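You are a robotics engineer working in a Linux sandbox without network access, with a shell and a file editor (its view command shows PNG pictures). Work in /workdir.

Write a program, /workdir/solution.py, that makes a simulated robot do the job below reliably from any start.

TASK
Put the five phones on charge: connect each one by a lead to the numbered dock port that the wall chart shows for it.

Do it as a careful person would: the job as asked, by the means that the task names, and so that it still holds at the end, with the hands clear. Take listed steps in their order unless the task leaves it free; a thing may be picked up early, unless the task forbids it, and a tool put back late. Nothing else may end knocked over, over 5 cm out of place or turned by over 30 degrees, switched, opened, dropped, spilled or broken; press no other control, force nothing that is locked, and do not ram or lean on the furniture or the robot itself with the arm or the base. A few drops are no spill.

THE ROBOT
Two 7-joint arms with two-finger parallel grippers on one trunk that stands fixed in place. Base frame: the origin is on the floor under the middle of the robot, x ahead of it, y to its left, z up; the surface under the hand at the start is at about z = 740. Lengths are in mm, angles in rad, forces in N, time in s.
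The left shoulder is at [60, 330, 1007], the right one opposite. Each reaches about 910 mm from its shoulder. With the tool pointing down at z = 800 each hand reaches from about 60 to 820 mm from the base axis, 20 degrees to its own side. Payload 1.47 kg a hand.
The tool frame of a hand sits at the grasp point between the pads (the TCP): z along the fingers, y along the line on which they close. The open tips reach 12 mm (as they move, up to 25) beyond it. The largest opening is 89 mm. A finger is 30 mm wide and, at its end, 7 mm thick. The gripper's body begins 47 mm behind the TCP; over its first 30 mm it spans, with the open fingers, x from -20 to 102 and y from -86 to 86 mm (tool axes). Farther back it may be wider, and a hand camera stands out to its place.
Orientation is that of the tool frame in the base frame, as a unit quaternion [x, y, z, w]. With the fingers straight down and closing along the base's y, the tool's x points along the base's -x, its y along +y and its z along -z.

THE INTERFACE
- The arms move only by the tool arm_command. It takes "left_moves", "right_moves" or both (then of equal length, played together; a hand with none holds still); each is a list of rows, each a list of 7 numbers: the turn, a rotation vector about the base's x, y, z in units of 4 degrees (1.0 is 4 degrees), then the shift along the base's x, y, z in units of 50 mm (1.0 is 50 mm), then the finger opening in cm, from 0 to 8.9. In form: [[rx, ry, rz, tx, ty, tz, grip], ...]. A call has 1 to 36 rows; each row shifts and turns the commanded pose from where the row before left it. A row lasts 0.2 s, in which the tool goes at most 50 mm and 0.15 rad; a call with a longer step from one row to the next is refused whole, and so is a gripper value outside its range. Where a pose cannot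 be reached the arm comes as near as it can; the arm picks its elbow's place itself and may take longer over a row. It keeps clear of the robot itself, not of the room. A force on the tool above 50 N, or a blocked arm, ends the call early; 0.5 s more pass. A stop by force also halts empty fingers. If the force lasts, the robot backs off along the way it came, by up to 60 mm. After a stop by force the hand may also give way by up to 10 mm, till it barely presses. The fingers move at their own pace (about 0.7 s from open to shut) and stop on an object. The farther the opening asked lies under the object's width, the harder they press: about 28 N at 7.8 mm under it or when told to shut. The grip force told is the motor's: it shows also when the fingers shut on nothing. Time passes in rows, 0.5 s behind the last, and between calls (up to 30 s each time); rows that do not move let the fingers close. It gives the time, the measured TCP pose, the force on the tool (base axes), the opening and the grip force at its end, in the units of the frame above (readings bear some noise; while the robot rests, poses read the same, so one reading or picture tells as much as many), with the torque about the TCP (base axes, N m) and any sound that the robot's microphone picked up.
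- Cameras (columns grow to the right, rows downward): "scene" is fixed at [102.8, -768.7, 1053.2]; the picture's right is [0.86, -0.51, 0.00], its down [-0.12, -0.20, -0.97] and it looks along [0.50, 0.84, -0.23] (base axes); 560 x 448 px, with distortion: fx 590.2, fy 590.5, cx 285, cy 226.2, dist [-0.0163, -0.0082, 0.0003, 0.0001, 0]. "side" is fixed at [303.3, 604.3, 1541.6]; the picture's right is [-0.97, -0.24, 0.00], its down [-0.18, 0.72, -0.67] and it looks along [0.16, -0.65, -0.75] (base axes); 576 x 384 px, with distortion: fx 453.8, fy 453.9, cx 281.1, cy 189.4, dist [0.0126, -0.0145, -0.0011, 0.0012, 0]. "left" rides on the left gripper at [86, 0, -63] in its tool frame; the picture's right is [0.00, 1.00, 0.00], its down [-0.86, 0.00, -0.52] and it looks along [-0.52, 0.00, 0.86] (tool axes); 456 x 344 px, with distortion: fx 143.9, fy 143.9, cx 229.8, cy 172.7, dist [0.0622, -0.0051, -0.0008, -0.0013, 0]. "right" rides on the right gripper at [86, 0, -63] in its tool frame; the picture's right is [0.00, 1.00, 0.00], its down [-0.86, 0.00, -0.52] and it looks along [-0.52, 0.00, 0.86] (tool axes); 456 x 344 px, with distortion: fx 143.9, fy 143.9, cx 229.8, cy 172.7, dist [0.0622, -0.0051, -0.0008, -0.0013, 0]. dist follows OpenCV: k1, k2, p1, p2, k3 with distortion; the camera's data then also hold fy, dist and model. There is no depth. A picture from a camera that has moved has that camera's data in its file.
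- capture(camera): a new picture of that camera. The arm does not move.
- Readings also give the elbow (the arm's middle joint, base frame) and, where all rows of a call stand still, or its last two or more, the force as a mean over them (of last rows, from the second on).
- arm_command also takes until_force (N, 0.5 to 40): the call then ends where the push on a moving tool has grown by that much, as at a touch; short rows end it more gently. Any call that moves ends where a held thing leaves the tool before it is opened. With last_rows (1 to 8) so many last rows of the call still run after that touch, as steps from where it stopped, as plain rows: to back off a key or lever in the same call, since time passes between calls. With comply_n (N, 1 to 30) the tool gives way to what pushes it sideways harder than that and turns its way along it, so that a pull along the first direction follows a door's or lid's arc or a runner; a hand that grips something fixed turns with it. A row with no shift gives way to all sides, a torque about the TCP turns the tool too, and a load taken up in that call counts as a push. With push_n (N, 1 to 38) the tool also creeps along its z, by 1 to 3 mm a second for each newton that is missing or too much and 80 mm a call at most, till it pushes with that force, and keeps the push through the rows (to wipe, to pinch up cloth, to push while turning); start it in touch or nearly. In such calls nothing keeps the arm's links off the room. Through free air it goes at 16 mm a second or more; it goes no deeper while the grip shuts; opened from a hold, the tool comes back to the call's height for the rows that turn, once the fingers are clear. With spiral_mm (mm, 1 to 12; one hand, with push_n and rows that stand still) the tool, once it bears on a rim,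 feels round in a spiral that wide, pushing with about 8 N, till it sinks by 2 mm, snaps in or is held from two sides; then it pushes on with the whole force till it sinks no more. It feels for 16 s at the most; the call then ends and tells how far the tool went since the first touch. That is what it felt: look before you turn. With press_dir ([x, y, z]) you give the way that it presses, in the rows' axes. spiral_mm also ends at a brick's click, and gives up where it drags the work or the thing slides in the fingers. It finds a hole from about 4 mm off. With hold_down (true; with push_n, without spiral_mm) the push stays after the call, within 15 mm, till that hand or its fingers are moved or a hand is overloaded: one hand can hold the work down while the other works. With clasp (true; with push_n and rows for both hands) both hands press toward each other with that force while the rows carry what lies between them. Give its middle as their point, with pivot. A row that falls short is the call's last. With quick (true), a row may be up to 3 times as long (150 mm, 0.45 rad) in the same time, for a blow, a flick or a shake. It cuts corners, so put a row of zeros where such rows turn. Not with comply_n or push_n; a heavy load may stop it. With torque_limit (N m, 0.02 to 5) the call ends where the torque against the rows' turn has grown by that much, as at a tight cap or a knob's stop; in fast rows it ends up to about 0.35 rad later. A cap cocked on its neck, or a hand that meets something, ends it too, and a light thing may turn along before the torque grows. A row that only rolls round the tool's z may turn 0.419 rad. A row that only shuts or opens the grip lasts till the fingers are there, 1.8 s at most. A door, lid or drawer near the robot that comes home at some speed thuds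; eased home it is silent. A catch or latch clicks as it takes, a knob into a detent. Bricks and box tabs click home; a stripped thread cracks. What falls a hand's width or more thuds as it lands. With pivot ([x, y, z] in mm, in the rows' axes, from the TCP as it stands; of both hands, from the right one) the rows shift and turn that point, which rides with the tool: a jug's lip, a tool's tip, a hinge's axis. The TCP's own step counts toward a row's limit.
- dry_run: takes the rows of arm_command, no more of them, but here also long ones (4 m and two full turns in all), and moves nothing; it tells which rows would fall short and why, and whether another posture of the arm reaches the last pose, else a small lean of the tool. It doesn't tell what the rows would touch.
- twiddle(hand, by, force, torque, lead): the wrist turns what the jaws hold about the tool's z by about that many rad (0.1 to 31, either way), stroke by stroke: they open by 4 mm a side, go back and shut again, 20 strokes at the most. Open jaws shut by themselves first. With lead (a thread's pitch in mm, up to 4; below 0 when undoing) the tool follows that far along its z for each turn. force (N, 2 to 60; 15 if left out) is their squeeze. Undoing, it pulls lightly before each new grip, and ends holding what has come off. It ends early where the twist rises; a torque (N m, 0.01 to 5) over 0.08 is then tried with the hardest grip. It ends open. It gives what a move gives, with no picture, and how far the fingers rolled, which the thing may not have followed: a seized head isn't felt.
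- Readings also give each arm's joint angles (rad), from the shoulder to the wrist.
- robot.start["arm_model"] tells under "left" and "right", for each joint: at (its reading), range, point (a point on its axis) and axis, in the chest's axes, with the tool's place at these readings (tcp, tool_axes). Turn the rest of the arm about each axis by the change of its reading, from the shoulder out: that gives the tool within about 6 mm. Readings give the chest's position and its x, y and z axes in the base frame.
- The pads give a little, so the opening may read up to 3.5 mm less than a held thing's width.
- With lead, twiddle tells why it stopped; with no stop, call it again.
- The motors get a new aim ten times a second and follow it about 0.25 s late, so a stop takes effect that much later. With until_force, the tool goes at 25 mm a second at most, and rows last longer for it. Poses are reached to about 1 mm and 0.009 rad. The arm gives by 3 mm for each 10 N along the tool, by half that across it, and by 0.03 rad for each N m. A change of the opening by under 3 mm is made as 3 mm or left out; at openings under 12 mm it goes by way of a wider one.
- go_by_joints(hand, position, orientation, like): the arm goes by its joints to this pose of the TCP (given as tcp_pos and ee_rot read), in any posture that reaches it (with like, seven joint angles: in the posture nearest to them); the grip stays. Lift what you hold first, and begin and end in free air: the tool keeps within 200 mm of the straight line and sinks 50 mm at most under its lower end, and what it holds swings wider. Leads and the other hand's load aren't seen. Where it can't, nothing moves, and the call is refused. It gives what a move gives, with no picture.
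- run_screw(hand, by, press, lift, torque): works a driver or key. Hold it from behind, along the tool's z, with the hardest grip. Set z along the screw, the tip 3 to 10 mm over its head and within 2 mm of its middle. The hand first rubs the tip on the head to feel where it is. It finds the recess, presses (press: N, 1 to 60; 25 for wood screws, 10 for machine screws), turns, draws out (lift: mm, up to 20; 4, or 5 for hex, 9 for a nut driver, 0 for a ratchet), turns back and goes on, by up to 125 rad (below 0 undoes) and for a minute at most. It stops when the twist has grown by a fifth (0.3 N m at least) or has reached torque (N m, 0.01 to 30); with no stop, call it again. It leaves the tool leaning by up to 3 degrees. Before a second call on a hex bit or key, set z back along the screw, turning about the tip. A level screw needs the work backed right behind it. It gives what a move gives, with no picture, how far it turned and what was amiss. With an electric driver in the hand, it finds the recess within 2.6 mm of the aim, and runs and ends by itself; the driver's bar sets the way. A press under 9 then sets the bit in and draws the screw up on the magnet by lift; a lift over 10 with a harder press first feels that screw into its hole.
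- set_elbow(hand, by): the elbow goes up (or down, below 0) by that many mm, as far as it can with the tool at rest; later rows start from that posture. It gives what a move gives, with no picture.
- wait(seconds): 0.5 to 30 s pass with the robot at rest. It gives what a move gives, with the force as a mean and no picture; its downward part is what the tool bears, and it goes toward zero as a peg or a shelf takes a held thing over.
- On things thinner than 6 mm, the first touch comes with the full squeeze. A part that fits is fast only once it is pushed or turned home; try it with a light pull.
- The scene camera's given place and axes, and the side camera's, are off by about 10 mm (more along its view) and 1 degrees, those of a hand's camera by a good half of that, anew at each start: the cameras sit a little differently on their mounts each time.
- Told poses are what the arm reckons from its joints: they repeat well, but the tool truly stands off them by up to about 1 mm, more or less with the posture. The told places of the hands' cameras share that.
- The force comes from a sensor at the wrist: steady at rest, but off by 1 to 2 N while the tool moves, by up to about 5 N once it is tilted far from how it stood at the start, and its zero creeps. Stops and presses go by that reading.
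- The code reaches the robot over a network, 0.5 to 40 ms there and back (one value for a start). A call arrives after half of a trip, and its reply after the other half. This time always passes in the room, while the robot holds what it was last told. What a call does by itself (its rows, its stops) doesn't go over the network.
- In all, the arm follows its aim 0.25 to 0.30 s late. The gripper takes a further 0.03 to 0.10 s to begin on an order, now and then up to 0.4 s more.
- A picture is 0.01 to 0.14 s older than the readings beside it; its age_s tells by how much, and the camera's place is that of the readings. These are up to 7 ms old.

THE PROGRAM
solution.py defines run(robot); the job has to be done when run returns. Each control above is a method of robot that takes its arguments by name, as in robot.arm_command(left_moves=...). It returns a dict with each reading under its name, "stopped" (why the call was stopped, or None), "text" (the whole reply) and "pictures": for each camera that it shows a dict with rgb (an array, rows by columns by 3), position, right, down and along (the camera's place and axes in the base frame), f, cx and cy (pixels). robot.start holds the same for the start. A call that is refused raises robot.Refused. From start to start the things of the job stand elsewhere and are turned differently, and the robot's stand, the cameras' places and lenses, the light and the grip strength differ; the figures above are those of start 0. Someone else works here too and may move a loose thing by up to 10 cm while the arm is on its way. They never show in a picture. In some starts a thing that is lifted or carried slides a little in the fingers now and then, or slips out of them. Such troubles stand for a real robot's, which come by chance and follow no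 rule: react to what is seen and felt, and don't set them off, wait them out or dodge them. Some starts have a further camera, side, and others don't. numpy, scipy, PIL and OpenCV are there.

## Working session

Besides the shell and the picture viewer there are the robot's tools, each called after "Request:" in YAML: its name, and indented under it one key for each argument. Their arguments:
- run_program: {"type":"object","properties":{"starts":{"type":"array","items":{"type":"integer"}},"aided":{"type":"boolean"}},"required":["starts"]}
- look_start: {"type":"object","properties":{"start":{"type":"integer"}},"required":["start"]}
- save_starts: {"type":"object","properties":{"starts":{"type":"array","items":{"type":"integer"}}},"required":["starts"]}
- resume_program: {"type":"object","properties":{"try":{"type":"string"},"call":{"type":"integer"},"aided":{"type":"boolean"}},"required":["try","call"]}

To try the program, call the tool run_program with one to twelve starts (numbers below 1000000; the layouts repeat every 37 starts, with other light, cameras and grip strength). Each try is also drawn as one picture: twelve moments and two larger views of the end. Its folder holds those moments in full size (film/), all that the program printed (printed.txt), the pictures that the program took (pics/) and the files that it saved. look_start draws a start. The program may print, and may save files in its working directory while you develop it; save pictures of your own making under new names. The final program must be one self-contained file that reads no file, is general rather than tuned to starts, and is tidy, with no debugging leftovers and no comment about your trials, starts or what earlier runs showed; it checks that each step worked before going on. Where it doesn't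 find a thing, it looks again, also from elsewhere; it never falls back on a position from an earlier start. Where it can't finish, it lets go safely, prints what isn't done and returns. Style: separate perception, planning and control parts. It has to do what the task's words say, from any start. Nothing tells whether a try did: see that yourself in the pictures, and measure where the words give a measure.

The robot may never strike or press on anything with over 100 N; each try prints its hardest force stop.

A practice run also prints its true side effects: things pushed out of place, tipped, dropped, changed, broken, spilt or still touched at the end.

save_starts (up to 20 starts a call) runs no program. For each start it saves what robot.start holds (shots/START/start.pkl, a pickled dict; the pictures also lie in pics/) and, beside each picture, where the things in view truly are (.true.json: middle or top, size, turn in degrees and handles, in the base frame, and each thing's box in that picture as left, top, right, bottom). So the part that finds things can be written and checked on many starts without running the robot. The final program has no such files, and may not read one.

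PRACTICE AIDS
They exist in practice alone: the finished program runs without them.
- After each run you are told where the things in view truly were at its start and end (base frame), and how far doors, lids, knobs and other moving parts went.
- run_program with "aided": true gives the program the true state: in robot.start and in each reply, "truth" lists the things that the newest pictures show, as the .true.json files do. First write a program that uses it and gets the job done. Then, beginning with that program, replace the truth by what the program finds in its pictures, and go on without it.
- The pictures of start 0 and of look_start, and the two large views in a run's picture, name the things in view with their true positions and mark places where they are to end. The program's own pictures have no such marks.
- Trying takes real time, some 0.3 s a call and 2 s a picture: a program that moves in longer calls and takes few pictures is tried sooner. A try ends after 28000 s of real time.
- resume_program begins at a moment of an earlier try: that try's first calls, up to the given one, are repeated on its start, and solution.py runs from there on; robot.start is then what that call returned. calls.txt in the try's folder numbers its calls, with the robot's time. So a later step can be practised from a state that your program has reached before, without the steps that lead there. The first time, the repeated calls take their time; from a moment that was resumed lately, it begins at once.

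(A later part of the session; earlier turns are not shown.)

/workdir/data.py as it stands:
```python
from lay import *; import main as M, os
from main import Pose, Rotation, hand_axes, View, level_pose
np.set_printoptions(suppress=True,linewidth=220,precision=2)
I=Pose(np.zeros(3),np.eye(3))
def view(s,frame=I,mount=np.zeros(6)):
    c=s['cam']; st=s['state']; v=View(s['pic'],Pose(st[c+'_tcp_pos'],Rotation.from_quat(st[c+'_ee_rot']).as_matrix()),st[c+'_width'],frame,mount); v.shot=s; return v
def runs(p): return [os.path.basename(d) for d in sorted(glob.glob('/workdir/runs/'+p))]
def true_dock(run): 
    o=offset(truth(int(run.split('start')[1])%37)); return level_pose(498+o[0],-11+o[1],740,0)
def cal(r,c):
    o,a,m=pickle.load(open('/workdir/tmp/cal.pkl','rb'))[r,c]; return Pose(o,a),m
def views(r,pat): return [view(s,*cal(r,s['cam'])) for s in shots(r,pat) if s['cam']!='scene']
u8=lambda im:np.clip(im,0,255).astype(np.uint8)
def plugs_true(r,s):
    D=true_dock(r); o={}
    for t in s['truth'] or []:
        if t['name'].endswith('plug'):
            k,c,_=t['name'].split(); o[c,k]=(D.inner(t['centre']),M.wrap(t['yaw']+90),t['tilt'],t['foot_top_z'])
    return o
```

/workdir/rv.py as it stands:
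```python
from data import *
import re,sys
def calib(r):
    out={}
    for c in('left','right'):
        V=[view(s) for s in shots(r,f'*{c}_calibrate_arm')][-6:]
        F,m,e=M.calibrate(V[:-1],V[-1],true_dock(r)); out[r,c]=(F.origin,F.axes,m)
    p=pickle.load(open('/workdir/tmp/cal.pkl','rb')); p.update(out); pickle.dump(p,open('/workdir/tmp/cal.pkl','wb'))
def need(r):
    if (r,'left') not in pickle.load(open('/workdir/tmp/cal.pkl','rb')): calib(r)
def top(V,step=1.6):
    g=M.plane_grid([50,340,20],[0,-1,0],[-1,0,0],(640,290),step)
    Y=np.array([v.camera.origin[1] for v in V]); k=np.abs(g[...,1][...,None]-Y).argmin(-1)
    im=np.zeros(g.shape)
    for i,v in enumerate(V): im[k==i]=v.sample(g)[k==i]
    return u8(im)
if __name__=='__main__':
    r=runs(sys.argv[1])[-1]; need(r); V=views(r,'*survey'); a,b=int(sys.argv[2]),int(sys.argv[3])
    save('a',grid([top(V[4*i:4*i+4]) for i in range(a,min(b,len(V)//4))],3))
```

```bash
cd /workdir && cat src/50_plan.py src/60_control.py
```

```text
# ======================================================================================
# Planning
# ======================================================================================

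FINGER_GAP = 3.2            # between each open finger and the plug
CROWDED = 15.0              # mm^2 of other things in the fingers' way
WAITING_X = -72.0           # how far before the dock a plug is laid down
DRAWN_BACK_X = -125.0       # and how far if another plug needs the port before it
LANE_REACH = 38.0           # how far to either side of its socket a cord gets in the fingers' way
LONG_SPAN = 200.0           # a cord between sockets this far apart runs over the waiting plugs
MOST_TURN = 100.0
PATIENCE = 2                # setbacks after which other plugs get their turn


@dataclass(eq=False)
class Task:
    """One plug, the socket that it has to go into, and the lane (its y) where it waits till then."""
    lead: Lead
    kind: PlugKind
    socket: np.ndarray
    socket_name: str
    lane: float
    plug: Plug = None
    joined: bool = False
    shifts: int = 0
    setbacks: int = 0

    @property
    def seated_place(self):
        """Where the plug's middle is when it is home."""
        return self.socket + [self.kind.travel - self.kind.tip, 0, 0]

    @property
    def lost(self):
        return not self.joined and self.plug is None

    def __str__(self):
        return f"{self.lead.name} lead's {self.kind.name} plug into {self.socket_name}"


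def plan_tasks(bays, port_of, plugs):
    """Give each phone the nearest lead that fits its socket, and make a task of each plug."""
    cost = np.zeros((BAYS, BAYS))
    for (row, lead), (column, bay) in product(enumerate(LEADS), enumerate(bays)):
        ys = [plug.centre[1] for plug in plugs if plug.lead is lead]
        cost[row, column] = (1e6 * abs(bay.socket_width - lead.phone_plug.tip_width)
                             + ((np.mean(ys) - PHONE_Y[column]) ** 2 if ys else 0.0))
    tasks = []
    for lead, bay in zip(LEADS, linear_sum_assignment(cost)[1]):
        phone = np.array([PHONE_FACE_X, PHONE_Y[bay], PHONE_SOCKET_Z])
        port = np.array([0.0, PORT_Y[port_of[bay]], PORT_Z])
        tasks += [Task(lead, lead.phone_plug, phone, f"phone {bay + 1} from the left", phone[1]),
                  Task(lead, WIDE, port, f"port {port_of[bay] + 1}", phone[1] + PITCH / 2)]
    return tasks


@dataclass
class Hold:
    """A place to shut the fingers: on a plug, or on its cord.

    With a run-in, the fingers come down that far ahead of it and push other cords away as they slide there.
    """
    pose: Pose          # on the table under the TCP, with x towards the plug's tip
    width: float
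    on_plug: bool = True
    run_in: float = 0.0
    crowding: float = 0.0       # how much of other things lies where the fingers come down (mm^2)

    @property
    def clean(self):
        return self.on_plug and self.crowding < CROWDED

    @property
    def opening(self):
        return max(self.width + 2 * FINGER_GAP, 13.0)

    @property
    def entry(self):
        return replace(self, pose=self.pose @ level_pose(self.run_in, 0, 0, 0), run_in=0.0)

    def hand(self, flip=0.0, roll=0.0):
        """The hand there, with the finger ends on the table. A flip of 180 has it facing back."""
        return self.pose @ Pose(FINGER_LENGTH * UP, hand_axes(flip, 0, roll))

    def footprint(self):
        """Points of the table that have to be clear for the fingers to take nothing else."""
        half = np.array([FINGER_WIDTH / 2 + 2, self.opening / 2 + FINGER_THICKNESS + 1])
        return self.pose.outer(plane_grid([*-half, 0], [0, 1, 0], [1, 0, 0], 2 * half[::-1] + 1, 1.0))

    def straddles(self, cord):
        """Whether the fingers stay off this cord."""
        along, across, _ = np.abs(self.pose.inner(cord)).T
        return bool((across[along < FINGER_WIDTH / 2 + 2] < self.opening / 2 - CORD_WIDTH).all())


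def plug_hold(plug):
    return Hold(plug.pose @ level_pose(plug.kind.grip, 0, 0, 0), plug.width)


def cord_holds(cord):
    """Holds along a traced cord, from the plug outwards."""
    holds = []
    for middle in range(4, len(cord) - 3):
        chord = cord[middle - 3] - cord[middle + 3]
        place = cord[middle - 3:middle + 4].mean(axis=0)
        holds.append(Hold(level_pose(*place[:2], 0, np.degrees(np.arctan2(chord[1], chord[0]))), CORD_WIDTH, False))
    return holds


def hits_fixture(hold, tasks):
    """Whether the fingers, on their way down, would meet the dock or a plug in its socket."""
    y = np.arange(-280.0, 320.0, 4.0)
    solid = [np.c_[0 * y, y, 0 * y + PHONE_SOCKET_Z + 7]]
    for task in tasks:
        if task.joined:
            x = np.arange(-48.0, 0.0, 3.0)
            half = np.where(x > -28, task.kind.width, RELIEF_WIDTH) / 2
            solid += [task.socket + np.c_[x, side * half, 0 * x + task.kind.height / 2] for side in (1, -1)]
    along, across, height = np.abs(hold.pose.inner(np.concatenate(solid))).T
    outline = hold.opening / 2 + np.interp(height, *FINGER_PROFILE)
    return bool(((along < FINGER_WIDTH / 2 + 2) & (across < outline + 1)).any())


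def hits_bottle(hand, bottle):
    """Whether the camera, behind a low hand, would come too near these points of the spray bottle."""
    camera = hand.outer([CAMERA_IN_HAND[0], 0, 0])
    return bool((np.linalg.norm(bottle[:, :2] - camera[:2], axis=1) < 42).any())


def choose_hold(patch, task, tasks):
    """The best hold on the plug, or else a free one on its cord, or None."""
    cord = trace_cord(patch, task.plug)
    clutter = patch.clutter(task.plug, cord) | ~patch.known
    holds = [replace(plug_hold(task.plug), run_in=run_in) for run_in in np.arange(-54.0, 55.0, 6.0)]
    holds = [replace(hold, crowding=float(patch.sample(clutter, hold.entry.footprint(), outside=1.0).sum()))
             for hold in holds + cord_holds(cord)
             if (hold.run_in >= 0 or hold.entry.straddles(cord))
             and not hits_fixture(hold, tasks) and not hits_fixture(hold.entry, tasks)]

    def cost(hold):
        if not hold.on_plug:
            return 25 + hold.crowding + np.linalg.norm(hold.pose.origin - task.plug.centre) / 10
        if hold.clean and not hold.run_in:
            return 0.0
        return abs(hold.run_in) / 8 + hold.crowding / 2 + (0 if hold.clean else 40)

    safe = [hold for hold in holds if hold.on_plug or hold.crowding < CROWDED]
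    return min(safe if task.setbacks <= PATIENCE else holds, key=cost, default=None)


def mouth_pose(task, grip_height):
    """The hand with the plug's tip just at its socket; it took the plug at a TCP height."""
    kind = task.kind
    return Pose(task.socket + [kind.grip - kind.tip, 0, grip_height - kind.height / 2], hand_axes())


def ready_to_connect(task, hold):
    """Whether the plug can go from this hold into its socket, without being laid down better first."""
    return (hold.clean and (not hold.run_in or task.shifts > 0)
            and not task.plug.on_edge and abs(task.plug.yaw) < MOST_TURN)


def carry_height(start, end, tasks):
    """How high to lift a plug between two poses, to clear loose plugs and the cords of joined ones."""
    low, high = sorted((start.origin[1], end.origin[1]))
    return max([18.0] + [task.socket[2] + 12 for task in tasks if task.joined and low + 20 < task.socket[1] < high - 20])


def would_hook(patch, plug, goal, tasks):
    """Whether lifting the plug to the goal would take it over a loose lead that lies on its cord."""
    loose = {task.lead for task in tasks if not (task.joined or partner(task, tasks).joined)}
    return bool(patch.leads_on(np.array([plug.centre, goal.centre])) & plug.under & loose)


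def partner(task, tasks):
    return next(other for other in tasks if other.lead is task.lead and other is not task)


def laid_at(plug, y, x=WAITING_X):
    """The plug lying in the lane at y, turned towards the dock as far as a wrist can at one go."""
    return replace(plug, centre=np.array([x, y, 0.0]), yaw=plug.yaw - np.clip(plug.yaw, -MOST_TURN, MOST_TURN))


def carried(plug, hand_before, hand_after):
    """The plug after a hand has moved it."""
    pose = hand_after @ hand_before.inverse() @ plug.pose
    yaw = float(np.degrees(np.arctan2(pose.axes[1, 0], pose.axes[0, 0])))
    return replace(plug, centre=pose.origin * [1, 1, 0], yaw=yaw, on_edge=False)


def free_place(patch, plug, wish, dragged):
    """The place nearest to the wished one where the fingers will find the plug free.

    A plug that is dragged doesn't get over other cords, so its own has to lie clear of them there.
    """
    clutter = patch.clutter(plug, trace_cord(patch, plug))
    room = cv2.distanceTransform(np.uint8(~clutter), cv2.DIST_L2, 5) * patch.step
    others = without_specks(clutter & (patch.evidence[plug.lead] < 0), 40 / patch.step ** 2)
    trail = plane_grid([-95, -9, 0], [0, 1, 0], [1, 0, 0], (20, 80), 2.0)

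    def cost(place):
        clear = patch.sample(room, plug_hold(place).footprint()[::3, ::3], outside=10.0)
        crossed = patch.sample(others, place.pose.outer(trail)).mean() if dragged else 0.0
        return (np.linalg.norm((place.centre - wish.centre) * [0.6, 1, 0]) / 10 + 80 * crossed
                + np.interp(clear.min(), [0, 10], [7, 0]) + 15 * np.interp(clear, [0, 6], [1, 0]).mean())

    xs = np.arange(max(wish.centre[0] - 60, DRAWN_BACK_X - 40), wish.centre[0] + 11, 10)
    return min((replace(wish, centre=np.array([x, wish.centre[1] + dy, 0.0]))
                for x, dy in product(xs, range(-48, 49, 4))), key=cost)


def others_between(task, one_y, other_y, tasks):
    """The tasks, besides this one, whose loose plugs lie between two places along the dock."""
    low, high = sorted((one_y, other_y))
    return [other for other in tasks
            if other is not task and other.plug is not None and low < other.plug.centre[1] < high]


def span(task, tasks):
    """From where to where along the dock the lead will run."""
    return sorted((task.socket[1], partner(task, tasks).socket[1]))


def runs_over_plugs(task, tasks):
    """Whether this is the wide plug of a lead that has to stretch across loose plugs of others."""
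    low, high = span(task, tasks)
    return task.kind is WIDE and high - low > LONG_SPAN and bool(others_between(task, low, high, tasks))


def blockers(task, tasks):
    """The tasks whose loose plugs lie close behind this one's socket, where its cord would bury them."""
    y = task.socket[1]
    return [other for other in others_between(task, y - LANE_REACH, y + LANE_REACH, tasks)
            if other.plug.centre[0] > (WAITING_X + DRAWN_BACK_X) / 2]


def waiting_place(task, tasks, due=None):
    """The plug lying in its lane, drawn back if another plug gets that lane's port first."""
    taken = any(abs(other.socket[1] - task.lane) < LANE_REACH for other in tasks if other.joined or other is due)
    return laid_at(task.plug, task.lane, DRAWN_BACK_X if taken or runs_over_plugs(task, tasks) else WAITING_X)


def next_to_spread(tasks):
    """Of the plugs that lie outside their lanes, the one to move next, or None.

    None should overtake a plug that has to go further, and a lead that lies on top goes first.
    """
    def passed(task):
        return others_between(task, task.plug.centre[1],
                              task.lane + np.copysign(30, task.lane - task.plug.centre[1]), tasks)

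    def overtaken(task):
        return [other for other in passed(task) if (other.lane - task.lane) * (task.lane - task.plug.centre[1]) > 0]

    def hindrance(task):
        return (bool(overtaken(task)), task.setbacks, bool(task.plug.under),
                len(others_between(task, task.lane - 30, task.lane + 30, tasks)), -task.lane)

    def astray(task):
        off = (task.plug.centre - waiting_place(task, tasks).centre) * [0.25, 1, 0]
        return np.linalg.norm(off) > PITCH / 2 - LANE_REACH

    return min((task for task in tasks if task.plug is not None and task.shifts + task.setbacks <= PATIENCE + 1
                and astray(task) and partner(task, tasks) not in overtaken(task)), key=hindrance, default=None)


def next_step(tasks):
    """The next task, and the place to lay its plug at (None if it is to go into its socket).

    The wide plugs go in from right to left, each straight from its lane: one that is laid down
    beyond its own cord won't lie flat. The phones that a lead runs past get their plugs before.
    """
    def trouble(task):
        return max(end.setbacks for end in (task, partner(task, tasks)) if not end.joined) // (PATIENCE + 1)

    def rank(task):
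        return trouble(task), task.kind is not WIDE, runs_over_plugs(task, tasks), task.lane

    def step_towards(due):
        low, high = span(due, tasks)
        for task in loose:
            if due.kind is WIDE and task.kind is not WIDE and low <= task.lane <= high and trouble(task) <= trouble(due):
                return step_towards(task)
        for task in sorted(blockers(due, tasks), key=rank):
            if task.kind is due.kind and rank(task)[:3] <= rank(due)[:3] and not blockers(task, tasks):
                return step_towards(task)
            if max(task.shifts, task.setbacks) <= PATIENCE:
                return task, waiting_place(task, tasks, due)
        return due, None

    loose = sorted((task for task in tasks if task.plug is not None), key=rank)
    return step_towards(loose[0]) if loose else (None, None)

# ======================================================================================
# Control
# ======================================================================================

class Arm:
    """One arm, with its camera. Poses and forces are given in `frame`.

    Rows are relative to the commanded pose, so that pose is tracked as `aim`.
    """

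    MAX_ROWS = 36
    MAX_TURN = 0.12

    def __init__(self, robot, side):
        self.robot, self.side = robot, side
        self.sign = 1 if side == "left" else -1
        self.kinematics = Kinematics(robot.start, side)
        self.reply = robot.start
        self.frame, self.mount = level_pose(0, 0, TABLE_HEIGHT, 0), np.zeros(6)
        self.aim = self.pose
        self.opening = min(self.width, 89.0)
        self.parked = False
        self.heard_pop = False

    def work_in(self, frame):
        self.aim, self.frame = frame.inverse() @ self.frame @ self.aim, frame

    def _call(self, control, **arguments):
        self.reply = control(**arguments)
        self.heard_pop |= self.heard("pop")

    def _read(self, name):
        return self.reply[f"{self.side}_{name}"]

    @property
    def pose_in_base(self):
        return Pose(self._read("tcp_pos"), Rotation.from_quat(self._read("ee_rot")).as_matrix())

    @property
    def pose(self):
        return self.frame.inverse() @ self.pose_in_base

    @property
    def width(self):
        return float(self._read("width"))

    @property
    def force(self):
        return self.reply.get(f"{self.side}_mean force", self._read("contact_force")) @ self.frame.axes

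    def heard(self, sound):
        return sound in str(self.reply.get("heard", ""))

    def room(self, poses):
        """How far the joints stay from their limits along the poses (rad); below 0 if out of reach."""
        found = [self.kinematics.posture(self.frame @ pose) for pose in poses]
        if None in found or any(np.abs(one[0] - two[0]).max() > 2.8 for one, two in zip(found, found[1:])):
            return -1.0
        return min(room for _, room in found)

    def _rows(self, poses, step):
        rows, last = [], self.aim
        for pose in poses:
            shift = self.frame.axes @ (pose.origin - last.origin)
            spin = self.frame.axes @ Rotation.from_matrix(pose.axes @ last.axes.T).as_rotvec()
            count = int(max(1, np.ceil(np.linalg.norm(shift) / step),
                            np.ceil(np.linalg.norm(spin) / self.MAX_TURN)))
            row = np.r_[np.degrees(spin) / 4 / count, shift / 50 / count, self.opening / 10]
            rows += [row.tolist()] * count
            last = pose
        return rows

    def move(self, *poses, step=35.0, opening=None, rest=0, pressing=False, mend=True, **options):
        """Go straight through the poses; tells whether the last one was reached without a stop."""
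        if opening is not None:
            self.opening = float(np.clip(opening, 0, 89))
        rows = self._rows(poses, step) + [[0.0] * 6 + [self.opening / 10]] * rest
        for first in range(0, len(rows), self.MAX_ROWS):
            self._call(self.robot.arm_command, **{f"{self.side}_moves": rows[first:first + self.MAX_ROWS]}, **options)
            if self.reply["stopped"] or "out of reach" in self.reply["text"]:
                self.aim = self.pose
                return False
        if poses:
            self.aim = poses[-1]
        if not pressing:
            goal, error = self.aim, self.pose.origin - self.aim.origin
            if np.linalg.norm(error) > 4.0:
                self.aim = self.pose
                return mend and self.move(goal, step=step, rest=rest, mend=False, **options)
            self.aim = goal.shifted(0.25 * error)
        return True

    def shift(self, by, **options):
        return self.move(self.aim.shifted(by), **options)

    def rise_to(self, height, **options):
        return self.aim.origin[2] >= height - 2 or self.move(self.aim.at_height(height), **options)

    def set_opening(self, opening, **options):
        self.move(opening=opening, rest=2, **options)

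    def travel(self, pose):
        """Go through free air by the joints, into an easy posture; tells whether it got there."""
        goal = self.frame @ pose
        found = self.kinematics.posture(goal)
        if found is None:
            return False
        try:
            self._call(self.robot.go_by_joints, hand=self.side, position=goal.origin.tolist(),
                       orientation=Rotation.from_matrix(goal.axes).as_quat().tolist(), like=found[0].tolist())
        except self.robot.Refused:
            return self.move(pose)
        arrived = not self.reply["stopped"] and np.linalg.norm(self.pose.origin - pose.origin) < 4.0
        self.aim = pose if arrived else self.pose
        return arrived

    def look(self):
        picture = self.robot.capture(camera=self.side)["pictures"][self.side]
        return View(picture, self.pose_in_base, self.width, self.frame, self.mount)


class Arms:
    """Both arms. One works over the table at a time, while the other waits at its side."""

    CLEAR_HEIGHT = 100.0        # of the TCP: the fingers pass over the dock and its cords
    TRAVEL_HEIGHT = 200.0

    def __init__(self, robot):
        self.left, self.right = Arm(robot, "left"), Arm(robot, "right")

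    def __iter__(self):
        return iter((self.left, self.right))

    @property
    def busy(self):
        return self.right if self.left.parked else self.left

    def best_for(self, *poses):
        """The arm that goes through the poses most easily, or None."""
        rooms = {arm: arm.room(poses) for arm in self}
        middle = np.mean([pose.origin[1] for pose in poses])
        arm = max(rooms, key=lambda arm: min(rooms[arm], 0.3) + arm.sign * middle / 2000)
        return arm if rooms[arm] > 0.03 else None

    def park(self, arm):
        if not arm.parked:
            arm.rise_to(self.TRAVEL_HEIGHT)
            rest = Pose([330, 500 * arm.sign, TABLE_HEIGHT + 280], hand_axes(30 * arm.sign))
            arm.parked = arm.travel(arm.frame.inverse() @ rest)

    def bring(self, arm, pose, opening=None):
        """Take an empty hand to a pose over the table; tells whether it got there."""
        self.park(self.right if arm is self.left else self.left)
        if not arm.parked:
            arm.rise_to(self.CLEAR_HEIGHT)
            if arm.move(pose, opening=opening, rest=1):
                return True
            arm.rise_to(self.TRAVEL_HEIGHT)
        arm.parked = False
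        return (arm.travel(pose.at_height(max(pose.origin[2], self.TRAVEL_HEIGHT)))
                and arm.move(pose, opening=opening, rest=1))


def touch_down(arm, height, force):
    """Lower the hand till it touches something; returns the height of the finger ends there."""
    arm.move(arm.aim.at_height(height + 6), step=5, until_force=force + 2)
    if not arm.reply["stopped"]:
        arm.move(arm.aim.at_height(height - 4), step=1.2, until_force=force)
    return arm.pose.origin[2] - FINGER_LENGTH


def ease(arm, axes):
    """Let go of the push and the side loads, so that the hand merely holds what it grips."""
    arm.move(Pose(arm.pose.origin, axes), step=4, rest=2, pressing=True)


def push_home(arm, mouth, kind, depth=-3.0):
    """Push the held plug in, from `depth` on. At `mouth` its tip just meets the socket.

    The hand gives way to side loads. Returns "home", or else "rim" or "jammed" with the hand drawn back.
    """
    start = mouth.shifted([depth, 0, 0])
    arm.move(start, step=5, rest=2)
    zero, felt, touch = arm.force, np.zeros(3), np.inf
    for stroke in (4,) + (3,) * 13:
        arm.shift([stroke, 0.35 * felt[1], 0.22 * felt[2]], step=1.5, rest=2, pressing=True)
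        felt, depth = arm.force - zero, arm.pose.origin[0] - mouth.origin[0]
        if arm.heard("snap"):
            ease(arm, mouth.axes)
            return "home"
        touch = min(touch, depth) if -felt[0] > 2.5 else touch
        at_rim = depth - touch < 1.6 and depth < kind.travel - 2
        if -felt[0] > (19 if at_rim else 38) or depth > kind.travel + 5 or arm.width < kind.width - 4:
            break
    ease(arm, mouth.axes)
    arm.move(Pose([start.origin[0], *arm.aim.origin[1:]], start.axes), step=2, until_force=12)
    return "rim" if at_rim else "jammed"


def let_go(arm):
    """Open the fingers just enough and draw them back, without lifting a cord that clings to them."""
    arm.set_opening(max(arm.width + 2 * FINGER_GAP, 13.0) if arm.opening == 0 else arm.opening)
    back = -arm.aim.axes[:, 2]
    clear = arm.aim.shifted(back * (Arms.CLEAR_HEIGHT + 5 - arm.aim.origin[2]) / back[2] - [3, 0, 0])
    for wider in (0, 6, 6):
        if arm.move(clear, step=5, until_force=5, opening=arm.opening + wider):
            return


def lay_down(arm, hand, lift):
    """Bring what the hand holds low over the table to a new pose, and let go. Returns where that was."""
    above = max(arm.aim.origin[2], FINGER_LENGTH + lift)
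    arm.move(arm.aim.at_height(above), hand.at_height(above), step=6, until_force=7)
    touch_down(arm, FINGER_LENGTH, 2.5)
    reached = arm.pose
    let_go(arm)
    return reached
```

```bash
cd /workdir && cat src/70_job.py; cat dev/dbg.py dev/wrap.py; cat t_under.py
```

```text
# ======================================================================================
# The job
# ======================================================================================

class GiveUp(Exception):
    """The job can't be carried on."""


class Job:
    DOCK_LOOKS = ((420, 60, 190), (340, 0, 230), (500, 160, 210), (460, -60, 170))
    LABEL_LOOKS = ((-110, 70, 135, 0, 30), (-45, 170, 95, 0, 22), (-55, 20, 90, 30, 22),
                   (-55, 110, 90, -30, 22), (-70, 90, 120, 0, 0))
    CHART_LOOKS = ((70, 20, 345, 55), (30, 60, 330, 60), (80, 90, 380, 50))
    SURVEY_ROWS = ((-40, (215, 75, -65, -205)), (-130, (290, 150, 10, -130, -260)), (15, (285, 145, 5, -135, -250)))
    AIMS = ((0, 0), (0, 1.4), (1.4, 0.7), (-1.4, 0.7), (0, 2.8), (0, -1.4), (2.8, 0), (-2.8, 0))
    MOST_STEPS = 28

    def __init__(self, robot):
        self.arms = Arms(robot)
        self.tasks = []
        self.doubted = []
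        self.bottle = np.zeros((0, 3))

    # ---- getting to know the bench

    def find_dock(self):
        arm = self.arms.left
        for x, y, z in self.DOCK_LOOKS:
            self.arms.bring(arm, Pose([x, y, z], hand_axes(0, 35)), opening=24)
            dock, _ = search_dock(arm.look(), level_pose(x + 130, 0, 0, 0), (150, 240), np.arange(-12, 13, 3), 3.0)
            for _ in range(3):
                self.arms.bring(arm, dock @ Pose([-125, 0, 165], hand_axes(0, 35)))
                before, (dock, contrast) = dock, search_dock(arm.look(), dock, (40, 130), np.arange(-4, 5), 2.0)
                print("dock", dock.origin, contrast)
                if contrast > 0.3 and np.linalg.norm(dock.origin - before.origin) < 50:
                    return arm.frame @ dock
        raise GiveUp("the dock wasn't found")

    def calibrate_arm(self, arm):
        """Tie the arm and its camera to the dock. Returns the views of the labels."""
        for spread in (0, 25, -25):
            views = []
            for x, y, z, yaw, tilt in self.LABEL_LOOKS + ((-95, 100, 85, 0, -25),):
                pose = Pose([x - abs(spread) / 2, arm.sign * y + spread, z], hand_axes(arm.sign * yaw, tilt))
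                arm.move(pose, rest=1) if views else self.arms.bring(arm, pose, opening=24)
                views.append(arm.look())
            frame, mount, misfit = calibrate(views[:-1], views[-1], arm.frame)
            print("cal", frame.origin, mount, misfit)
            if misfit < 0.45:
                arm.work_in(frame)
                arm.mount = mount
                return [view.place(frame, mount) for view in views[:-1]]
        raise GiveUp(f"the {arm.side} camera couldn't be tied to the dock")

    def read_assignment(self, label_views):
        """The bays, and for each phone the bay of its port."""
        arm = self.arms.right
        for x, y, z, tilt in self.CHART_LOOKS:
            self.arms.bring(arm, Pose([x, -y, z], hand_axes(0, tilt)))
            bays, columns = read_bays(label_views), read_chart(arm.look())
            port_of = bays and columns and match_chart(bays, columns)
            print("chart", port_of, bays and [(round(b.hue), round(b.socket_width, 1)) for b in bays])
            if port_of:
                return bays, port_of
        raise GiveUp("the chart couldn't be matched to the dock")

    def lay_flat(self, view, low, high, step):
        hidden = [joined_plug_corners(task.kind, task.socket) for task in self.tasks if task.joined]
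        patch = TablePatch(view, low, high, step, hidden)
        self.bottle = np.r_[self.bottle, patch.bottle]
        return patch

    def in_passing(self, things, y_of):
        """Things along the dock, in the order that takes the fewest changes of arm."""
        busy = self.arms.busy
        return sorted(things, key=lambda thing: (y_of(thing) * busy.sign < 0, abs(y_of(thing) - busy.aim.origin[1])))

    def survey(self, x, ys):
        """Look the table over from above a row of places along the dock."""
        patches = []
        for y in self.in_passing(ys, float):
            arm = self.arms.left if y > 0 else self.arms.right
            if self.arms.bring(arm, Pose([x, y, 135], hand_axes(0, -15))):
                patches.append(self.lay_flat(arm.look(), (-280, y - 150), (0, y + 150), 0.8))
        return patches

    def locate(self, patches, lead):
        """The lead's loose plugs by kind, as far as the patches show them."""
        loose = {task.kind: task.plug for task in self.tasks if task.lead is lead and not task.joined}
        others = [task.plug.centre for task in self.tasks if task.lead is not lead and task.plug is not None]
        return locate_ends(patches, lead, loose, self.doubted + others)

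    def update_plugs(self, patches):
        for lead in LEADS:
            found = self.locate(patches, lead)
            for task in self.tasks:
                if task.lead is lead:
                    task.plug = found.get(task.kind)

    def search(self):
        """Find the loose plugs anew, and look from further places while any is missing."""
        patches = []
        for row in self.SURVEY_ROWS:
            patches += self.survey(*row)
            self.update_plugs(patches)
            if not any(task.lost for task in self.tasks):
                return

    def prepare(self):
        dock = self.find_dock()
        label_views = []
        for arm in self.arms:
            arm.work_in(dock)
            label_views += self.calibrate_arm(arm)
            dock = arm.frame
        bays, port_of = self.read_assignment(label_views)
        patches = self.survey(*self.SURVEY_ROWS[0])
        plugs = [plug for lead in LEADS
                 for plug in locate_ends(patches, lead, {WIDE: None, lead.phone_plug: None}).values()]
        self.tasks = plan_tasks(bays, port_of, plugs)
        self.update_plugs(patches)
        if any(task.lost for task in self.tasks):
            self.search()

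    # ---- handling one plug

    def inspect(self, task):
        """Look straight down at the plug and measure it anew. Returns the patch, or None."""
        for _ in range(3):
            expected, other = task.plug, partner(task, self.tasks)
            yaw = float(np.clip(wrap(2 * expected.yaw) / 2, -40, 40))
            over = Pose(expected.centre + 45 * heading(yaw) + 105 * UP, hand_axes(yaw, -12))
            arm = self.arms.best_for(over, mouth_pose(task, FINGER_LENGTH)) or self.arms.best_for(over)
            if arm is None or not self.arms.bring(arm, over, opening=plug_hold(expected).opening):
                return None
            patch = self.lay_flat(arm.look(), expected.centre[:2] - 130, expected.centre[:2] + 130, 0.5)
            found = self.locate([patch], task.lead)
            if task.kind not in found:
                return None
            task.plug = measure_plug(patch, found[task.kind])
            if other.kind in found and found[other.kind].fit > 0.45:
                other.plug = found[other.kind]
            if np.linalg.norm(task.plug.centre - expected.centre) < 30:
                return patch
        return None

    def grip(self, arm, hold, flip=0.0):
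        """Shut the fingers at a hold. Returns how far above the table they came to rest."""
        if not self.arms.bring(arm, hold.entry.hand(flip).at_height(Arms.CLEAR_HEIGHT), opening=hold.opening):
            return np.inf
        rest = touch_down(arm, FINGER_LENGTH, 3.0)
        if rest < 8.0:
            arm.shift(0.7 * UP)
            if hold.run_in:
                arm.move(hold.hand(flip).at_height(arm.aim.origin[2]), step=3, until_force=6)
            arm.set_opening(0)
        return rest

    def insert(self, arm, task):
        """Carry the held plug to its socket and push it home. Tells whether it went in."""
        mouth = mouth_pose(task, arm.pose.origin[2])
        near = mouth.shifted([-14, 0, 0])
        if not arm.move(arm.aim.at_height(88), mouth.shifted([-30, 0, 0]).at_height(88), near,
                        step=5, rest=1, until_force=12):
            return False
        DEV("pre", arm, task)
        for dy, dz in self.AIMS:
            if arm.width < task.kind.width - 4:
                return False
            outcome = push_home(arm, mouth.shifted([0, dy, dz]), task.kind)
            if outcome != "rim":
                break
        print("SEATED" if outcome == "home" else "PUSH " + outcome, task, (dy, dz), arm.pose.origin - mouth.origin)
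        if outcome != "home":
            arm.move(near, step=5)
        return outcome == "home"

    def connect(self, arm, task, hold, fallback):
        """Take the plug and put it into its socket, or else lay it at a place. Tells whether it went in."""
        rest = self.grip(arm, hold)
        print("GRIP", task, "rest", round(rest, 1), "width", arm.width, "crowding", round(hold.crowding), "run", hold.run_in)
        taken = arm.pose
        if rest < 2.2 and abs(arm.width - task.kind.width) < 1.8:
            task.joined = self.insert(arm, task)
        if task.joined or arm.opening > 0 or arm.width < 2:
            let_go(arm)
        else:
            hand = plug_hold(fallback).hand()
            task.plug = carried(task.plug, taken, lay_down(arm, hand, carry_height(arm.aim, hand, self.tasks)))
        if task.joined:
            task.plug, self.doubted = None, []
        return task.joined

    def relay(self, task, hold, place, slide):
        """Move the plug to another place on the table. Tells whether it was lifted there, and alone.

        One that slides pushes the cords in its way along, and so doesn't get wound round them.
        """
        goal = replace(hold, pose=place.pose @ task.plug.pose.inverse() @ hold.pose)
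        roll = (40.0 if task.shifts % 2 else -40.0) if task.plug.on_edge and hold.clean else 0.0
        for flip in (0.0, 180.0):
            hands = hold.entry.hand(flip), hold.hand(flip), goal.hand(flip, roll)
            arm = self.arms.best_for(*hands)
            if arm is None or any(hits_bottle(hand, self.bottle) for hand in hands):
                continue
            rest = self.grip(arm, hold, flip)
            print("RELAY", "to", place.centre, "" if hold.on_plug else f"CORD {hold.pose.origin}", "FLIP" * int(flip > 0), "SLIDE" * slide,
                  "rest", round(rest, 1), "width", arm.width, "crowding", round(hold.crowding), "run", hold.run_in)
            if arm.opening > 0 or arm.width < 1:
                let_go(arm)
                return False
            lifted = hold.on_plug and abs(arm.width - hold.width) < 1.8 and not slide
            lift = carry_height(arm.aim, hands[2], self.tasks) if lifted else 0.0
            task.plug = carried(task.plug, arm.pose, lay_down(arm, hands[2], lift))
            task.shifts += lifted
            return lifted
        return False

    def take_step(self, task, place):
        """Connect the plug, or lay it at a place. Tells whether all went as planned."""
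        expected = task.plug
        patch = self.inspect(task)
        DEV("inspect", self.arms.left, task, patch)
        if patch is None:
            self.doubted.append(expected.centre)
            return False
        plug, hold = task.plug, choose_hold(patch, task, self.tasks)
        if hold is None:
            return False
        x, y, _ = (place or waiting_place(task, self.tasks)).centre
        if not hold.clean:
            x, y = max(min(plug.centre[0] - 15, x), DRAWN_BACK_X), plug.centre[1] + np.clip(y - plug.centre[1], -40, 40)
        goal = free_place(patch, plug, laid_at(plug, y, x), dragged=not hold.clean)
        if place is None and ready_to_connect(task, hold) and not hits_bottle(hold.entry.hand(), self.bottle):
            arm = self.arms.best_for(hold.hand(), mouth_pose(task, FINGER_LENGTH))
            if arm is not None:
                return self.connect(arm, task, hold, goal)
        return self.relay(task, hold, goal, would_hook(patch, replace(plug, under=plug.under | expected.under), goal, self.tasks))

    def attempt(self, task, place):
        """Take a step, and look the table over if it didn't go as planned. Tells whether it did."""
        DEV("state", self)
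        print("TASK", task, place and place.centre)
        done = self.take_step(task, place)
        if not done:
            task.setbacks += 1
            self.search()
        return done

    def spread_out(self):
        """Lay each plug in its own lane while all leads are still flat on the table."""
        unchecked = False
        while (task := next_to_spread(self.tasks)) is not None or unchecked:
            if task is None:
                self.search()
            unchecked = task is not None and self.attempt(task, waiting_place(task, self.tasks))
        for task in self.tasks:
            task.shifts = task.setbacks = 0

    # ---- checking the work

    def look_at_joint(self, task):
        """How far the plug is seen to stand out of its socket, or None if it doesn't show there."""
        for x, aside in ((55, 0), (40, 30), (40, -30)):
            over = Pose([x, task.socket[1] + aside, 110], hand_axes(0, -12))
            arm = self.arms.best_for(over)
            if arm is not None and self.arms.bring(arm, over):
                out = measure_joint(arm.look(), task.lead, task.kind, task.seated_place)
                if out is not None:
                    return out
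        return None

    def press_in(self, task, out):
        """Feel for a plug that stands out of its socket and push it in. Tells whether it was there."""
        hand = mouth_pose(task, FINGER_LENGTH + 1.5).shifted([task.kind.travel - out, 0, 0])
        arm = self.arms.best_for(hand)
        if arm is None or not self.arms.bring(arm, hand.at_height(105), opening=task.kind.width + 2 * FINGER_GAP):
            return False
        if arm.move(hand, step=4, until_force=4):
            arm.set_opening(0)
        there = abs(arm.width - task.kind.width) < 1.8
        print("PRESS", task, out, arm.width)
        if there:
            arm.shift([out + 14, 0, 0], step=0.8, until_force=26, pressing=True)
            ease(arm, hand.axes)
        let_go(arm)
        return there

    def check_joints(self):
        """Tells whether every plug that went in is still home. Those that have left are sought anew."""
        for arm in self.arms:
            arm.heard_pop = False
        sound = True
        for task in self.in_passing([task for task in self.tasks if task.joined], lambda task: task.socket[1]):
            out = self.look_at_joint(task)
            if out is None or out > 0.75 * task.kind.travel:
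                sound = False
                task.joined = self.press_in(task, out or 0.0) or out is not None
        if any(task.lost for task in self.tasks):
            self.search()
        return sound

    def connect_all(self):
        rounds = 0
        for _ in range(self.MOST_STEPS):
            if any(arm.heard_pop for arm in self.arms):
                self.check_joints()
            task, place = next_step(self.tasks)
            if task is not None:
                self.attempt(task, place)
            elif rounds == 3 or self.check_joints() and all(task.joined for task in self.tasks):
                return
            else:
                rounds += 1


def DEV(*a):
    pass


def run(robot):
    job = Job(robot)
    try:
        job.prepare()
        job.spread_out()
        job.connect_all()
    except GiveUp as reason:
        print(f"Stopped: {reason}.")
    for arm in job.arms:
        job.arms.park(arm)
    for task in job.tasks:
        if not task.joined:
            print(f"Not done: {task}.")

np.set_printoptions(suppress=True, linewidth=200, precision=1)
def _true(arm, task):
    t = arm.robot.truth.get(f'{task.kind.name} {task.lead.name} plug')
    return t and (arm.frame.inner(t['centre']), float(wrap(t['yaw'] + 90)), t['tilt'], t['foot_top_z'])
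def DEV(what, *a):
    if what == 'state':
        job = a[0]; arm = job.arms.left; out = []
        for t in job.tasks:
            tr = _true(arm, t); n = t.lead.name[:2] + t.kind.name[0].upper()
            if t.joined: continue
            if t.plug is None: out.append(f'{n} ?{tr and tr[0]}'); continue
            bad = tr and (np.linalg.norm(tr[0][:2] - t.plug.centre[:2]) > 5 or abs(wrap(tr[1] - t.plug.yaw)) > 12)
            out.append(f'{n} {t.plug.centre[0]:.0f},{t.plug.centre[1]:.0f},{t.plug.yaw:.0f}' + ''.join('<' + l.name[:2] for l in t.plug.under) + (f' WRONG{tr[:2]}' if bad else ''))
        print('STATE', ' | '.join(out))
    elif what == 'after':
        job = a[0]; arm = job.arms.left if job.arms.right.parked else job.arms.right; arm.robot.tag = what; arm.look(); arm.robot.tag = ''
    elif what == 'inspect':
        arm, t, patch = a; tr = _true(arm, t); p = t.plug
        print('INSPECT', patch is not None, p.centre[:2], round(p.yaw), 'EDGE' * p.on_edge, round(p.fit, 2), 'err', *((p.pose.inner(tr[0])[:2], round(wrap(tr[1] - p.yaw)), tr[3]) if tr else ()))
    elif what in ('pre',):
        arm, t = a; arm.robot.tag = what; arm.look(); arm.robot.tag = ''; tr = _true(arm, t)
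        if tr: print('HELD', what, arm.pose.inner(tr[0]), tr[1:])


# ---- development recorder
import sys as _sys, pickle as _pickle, traceback as _tb, time as _time
class _Rec:
    def __init__(s, robot):
        s.r = robot; s.start = robot.start; s.Refused = robot.Refused; s.n = 0; s.calls = 0; s.last = robot.start; s.tag = ''; s.truth = {}
        for t in robot.start.get('truth') or []: s.truth[t['name']] = t
    def __getattr__(s, name):
        f = getattr(s.r, name)
        def call(**k):
            try: r = f(**k)
            except s.Refused as e:
                print('   REFUSED', name, str(e)[:300]); raise
            s.calls += 1
            for t in r.get('truth') or []: s.truth[t['name']] = t
            if name == 'capture':
                s.n += 1; c = k['camera']
                tag = s.tag or _sys._getframe(2).f_code.co_name
                _pickle.dump(dict(pic=r['pictures'][c], truth=r.get('truth'), state={a: b for a, b in s.last.items() if a not in ('pictures', 'text', 'truth')}, cam=c, tag=tag), open(f'shot_{s.n:03d}_{c}_{tag}.pkl', 'wb'))
                print(f'   #{s.calls} shot {s.n} {c} {tag}')
            elif name == 'dry_run': print('   dry', r['text'][:200])
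            else:
                s.last = r; h = k.get('hand') or ('left' if 'left_moves' in k else 'right')
                R = Rotation.from_quat(r[h + '_ee_rot']).as_matrix() @ np.diag([-1., 1, -1])
                ex = [l for l in r['text'].split('\n') if l and not l.startswith(('left_', 'right_', 'chest', 'time_s', 'right joints', 'left joints', 'stops so far'))]
                ex = ['TOUCH' if 'changed by as much' in l else l for l in ex]
                print(f"   #{s.calls} {name[:3]} {h[0]} t{r['time_s']:.0f}", r[h + '_tcp_pos'], Rotation.from_matrix(R).as_euler('ZYX', degrees=True).round(1).tolist(), 'F', r.get(h + '_mean force', r[h + '_contact_force']), 'w', r[h + '_width'], 'q', np.round(r[h + '_joint angles'], 1).tolist() if name != 'arm_command' else round(r[h + '_joint angles'][6], 1), ' | '.join(ex)[:160])
            return r
        return call
_run = globals().get('run')
def run(robot):
    _sys.stdout = open('log.txt', 'w', buffering=1); t0 = _time.time()
    try: (globals().get('dev_run') or _run)(_Rec(robot))
    except Exception: _tb.print_exc(file=_sys.stdout)
    print('REAL', round(_time.time() - t0), 'cpu', round(_time.process_time()))
from rv import *
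ims=[]
for r in [x for a in sys.argv[1:] for x in runs(a)]:
    need(r); V=views(r,'*survey')[:4]
    P=[M.TablePatch(v,(-280,v.hand.origin[1]-150),(0,v.hand.origin[1]+150),.8) for v in V]
    out=[]
    for l in M.LEADS:
        for p in M.locate_ends(P,l,{M.WIDE:None,l.phone_plug:None}).values():
            if p.under: out.append(l.name[:2]+p.kind.name[0].upper()+''.join('<'+u.name[:2] for u in p.under))
    print(r,*out)
    im=np.ascontiguousarray(top(V,1.0)[60:]); cv2.putText(im,r[4:]+' '+' '.join(out),(4,16),0,.5,(255,0,0),2); ims.append(im)
save('a',grid(ims,2))
```

```bash
cd /workdir && cat rv.py ed.py sm.py | head -120; ls runs | tr '\n' ' '; ls shots | tr '\n' ' '
```

```text
from data import *
import re,sys
def calib(r):
    out={}
    for c in('left','right'):
        V=[view(s) for s in shots(r,f'*{c}_calibrate_arm')][-6:]
        F,m,e=M.calibrate(V[:-1],V[-1],true_dock(r)); out[r,c]=(F.origin,F.axes,m)
    p=pickle.load(open('/workdir/tmp/cal.pkl','rb')); p.update(out); pickle.dump(p,open('/workdir/tmp/cal.pkl','wb'))
def need(r):
    if (r,'left') not in pickle.load(open('/workdir/tmp/cal.pkl','rb')): calib(r)
def top(V,step=1.6):
    g=M.plane_grid([50,340,20],[0,-1,0],[-1,0,0],(640,290),step)
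    Y=np.array([v.camera.origin[1] for v in V]); k=np.abs(g[...,1][...,None]-Y).argmin(-1)
    im=np.zeros(g.shape)
    for i,v in enumerate(V): im[k==i]=v.sample(g)[k==i]
    return u8(im)
if __name__=='__main__':
    r=runs(sys.argv[1])[-1]; need(r); V=views(r,'*survey'); a,b=int(sys.argv[2]),int(sys.argv[3])
    save('a',grid([top(V[4*i:4*i+4]) for i in range(a,min(b,len(V)//4))],3))
def sub(f,*pairs):
    f='/workdir/src/'+f if '/' not in f else f
    s=open(f).read()
    for a,b in zip(pairs[::2],pairs[1::2]):
        assert s.count(a)==1,(f,a,s.count(a))
        s=s.replace(a,b)
    open(f,'w').write(s)
def between(f,a,b,new):
    f='/workdir/src/'+f
    s=open(f).read(); i=s.index(a); j=s.index(b,i) if b else len(s)
    open(f,'w').write(s[:i]+new+s[j:])
import sys,glob,re
for d in sorted(glob.glob('/workdir/runs/'+sys.argv[1])):
    print('==',d.split('/')[-1]); out=''
    for l in open(d+'/log.txt'):
        l=l.rstrip()
        if l.startswith('   #'):
            if 'pop' in l or 'passed its limit' in l or 'out of reach' in l or 'left the' in l or 'thud' in l or 'block' in l: out+=' !!'+l.split()[0]+' '+re.sub(r'.* q (\[.*?\]|\S+) ','',l)[:70]
            continue
        if l.startswith(('dock','cal','chart','HELD','JOINT')) and '-v' not in sys.argv: continue
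        if l.startswith('STATE') and '-s' not in sys.argv:
            w=[x for x in l[6:].split(' | ') if '?' in x]
            if w: out+=' MISSING '+' '.join(w)
            continue
        l=re.sub(r"(\w\w)\w+ lead's (\w)\w+ plug into (phone . from the left|port .)",lambda m:m[1]+m[2].upper() if l.startswith('TASK') else '',l)
        l=re.sub(r'\s+',' ',l).replace('[ ','[').replace(' ]',']').replace('. ',' ').replace('.]',']').replace(' 0]',']').replace('[740.0, 749.0]','').replace('[740.0, 748.0]','').replace('INSPECT True','I').replace('crowding','c').replace('width','w').replace('None','')
        if l.startswith(('TASK','STATE','REAL','Not','Stop','Trace')): print(out); out=l.replace('TASK ','')
        else: out+=' '+l
    print(out)
003_start0 004_start0 005_start0 006_start0 007_start0 008_start0 009_start0 009_start7 010_start10 011_start58 011_start61 011_start63 011_start68 011_start69 011_start71 012_start0 012_start11 012_start18 012_start3 013_start0 013_start11 013_start18 013_start3 014_start1 014_start2 014_start21 014_start32 015_start10 015_start2 015_start21 015_start22 015_start24 015_start26 016_start10 016_start21 016_start24 016_start26 0 1 10 11 12 13 14 15 16 17 18 19 2 20 21 22 23 24 25 26 27 28 29 3 30 31 32 33 34 35 36 4 5 6 7 8 9 
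```

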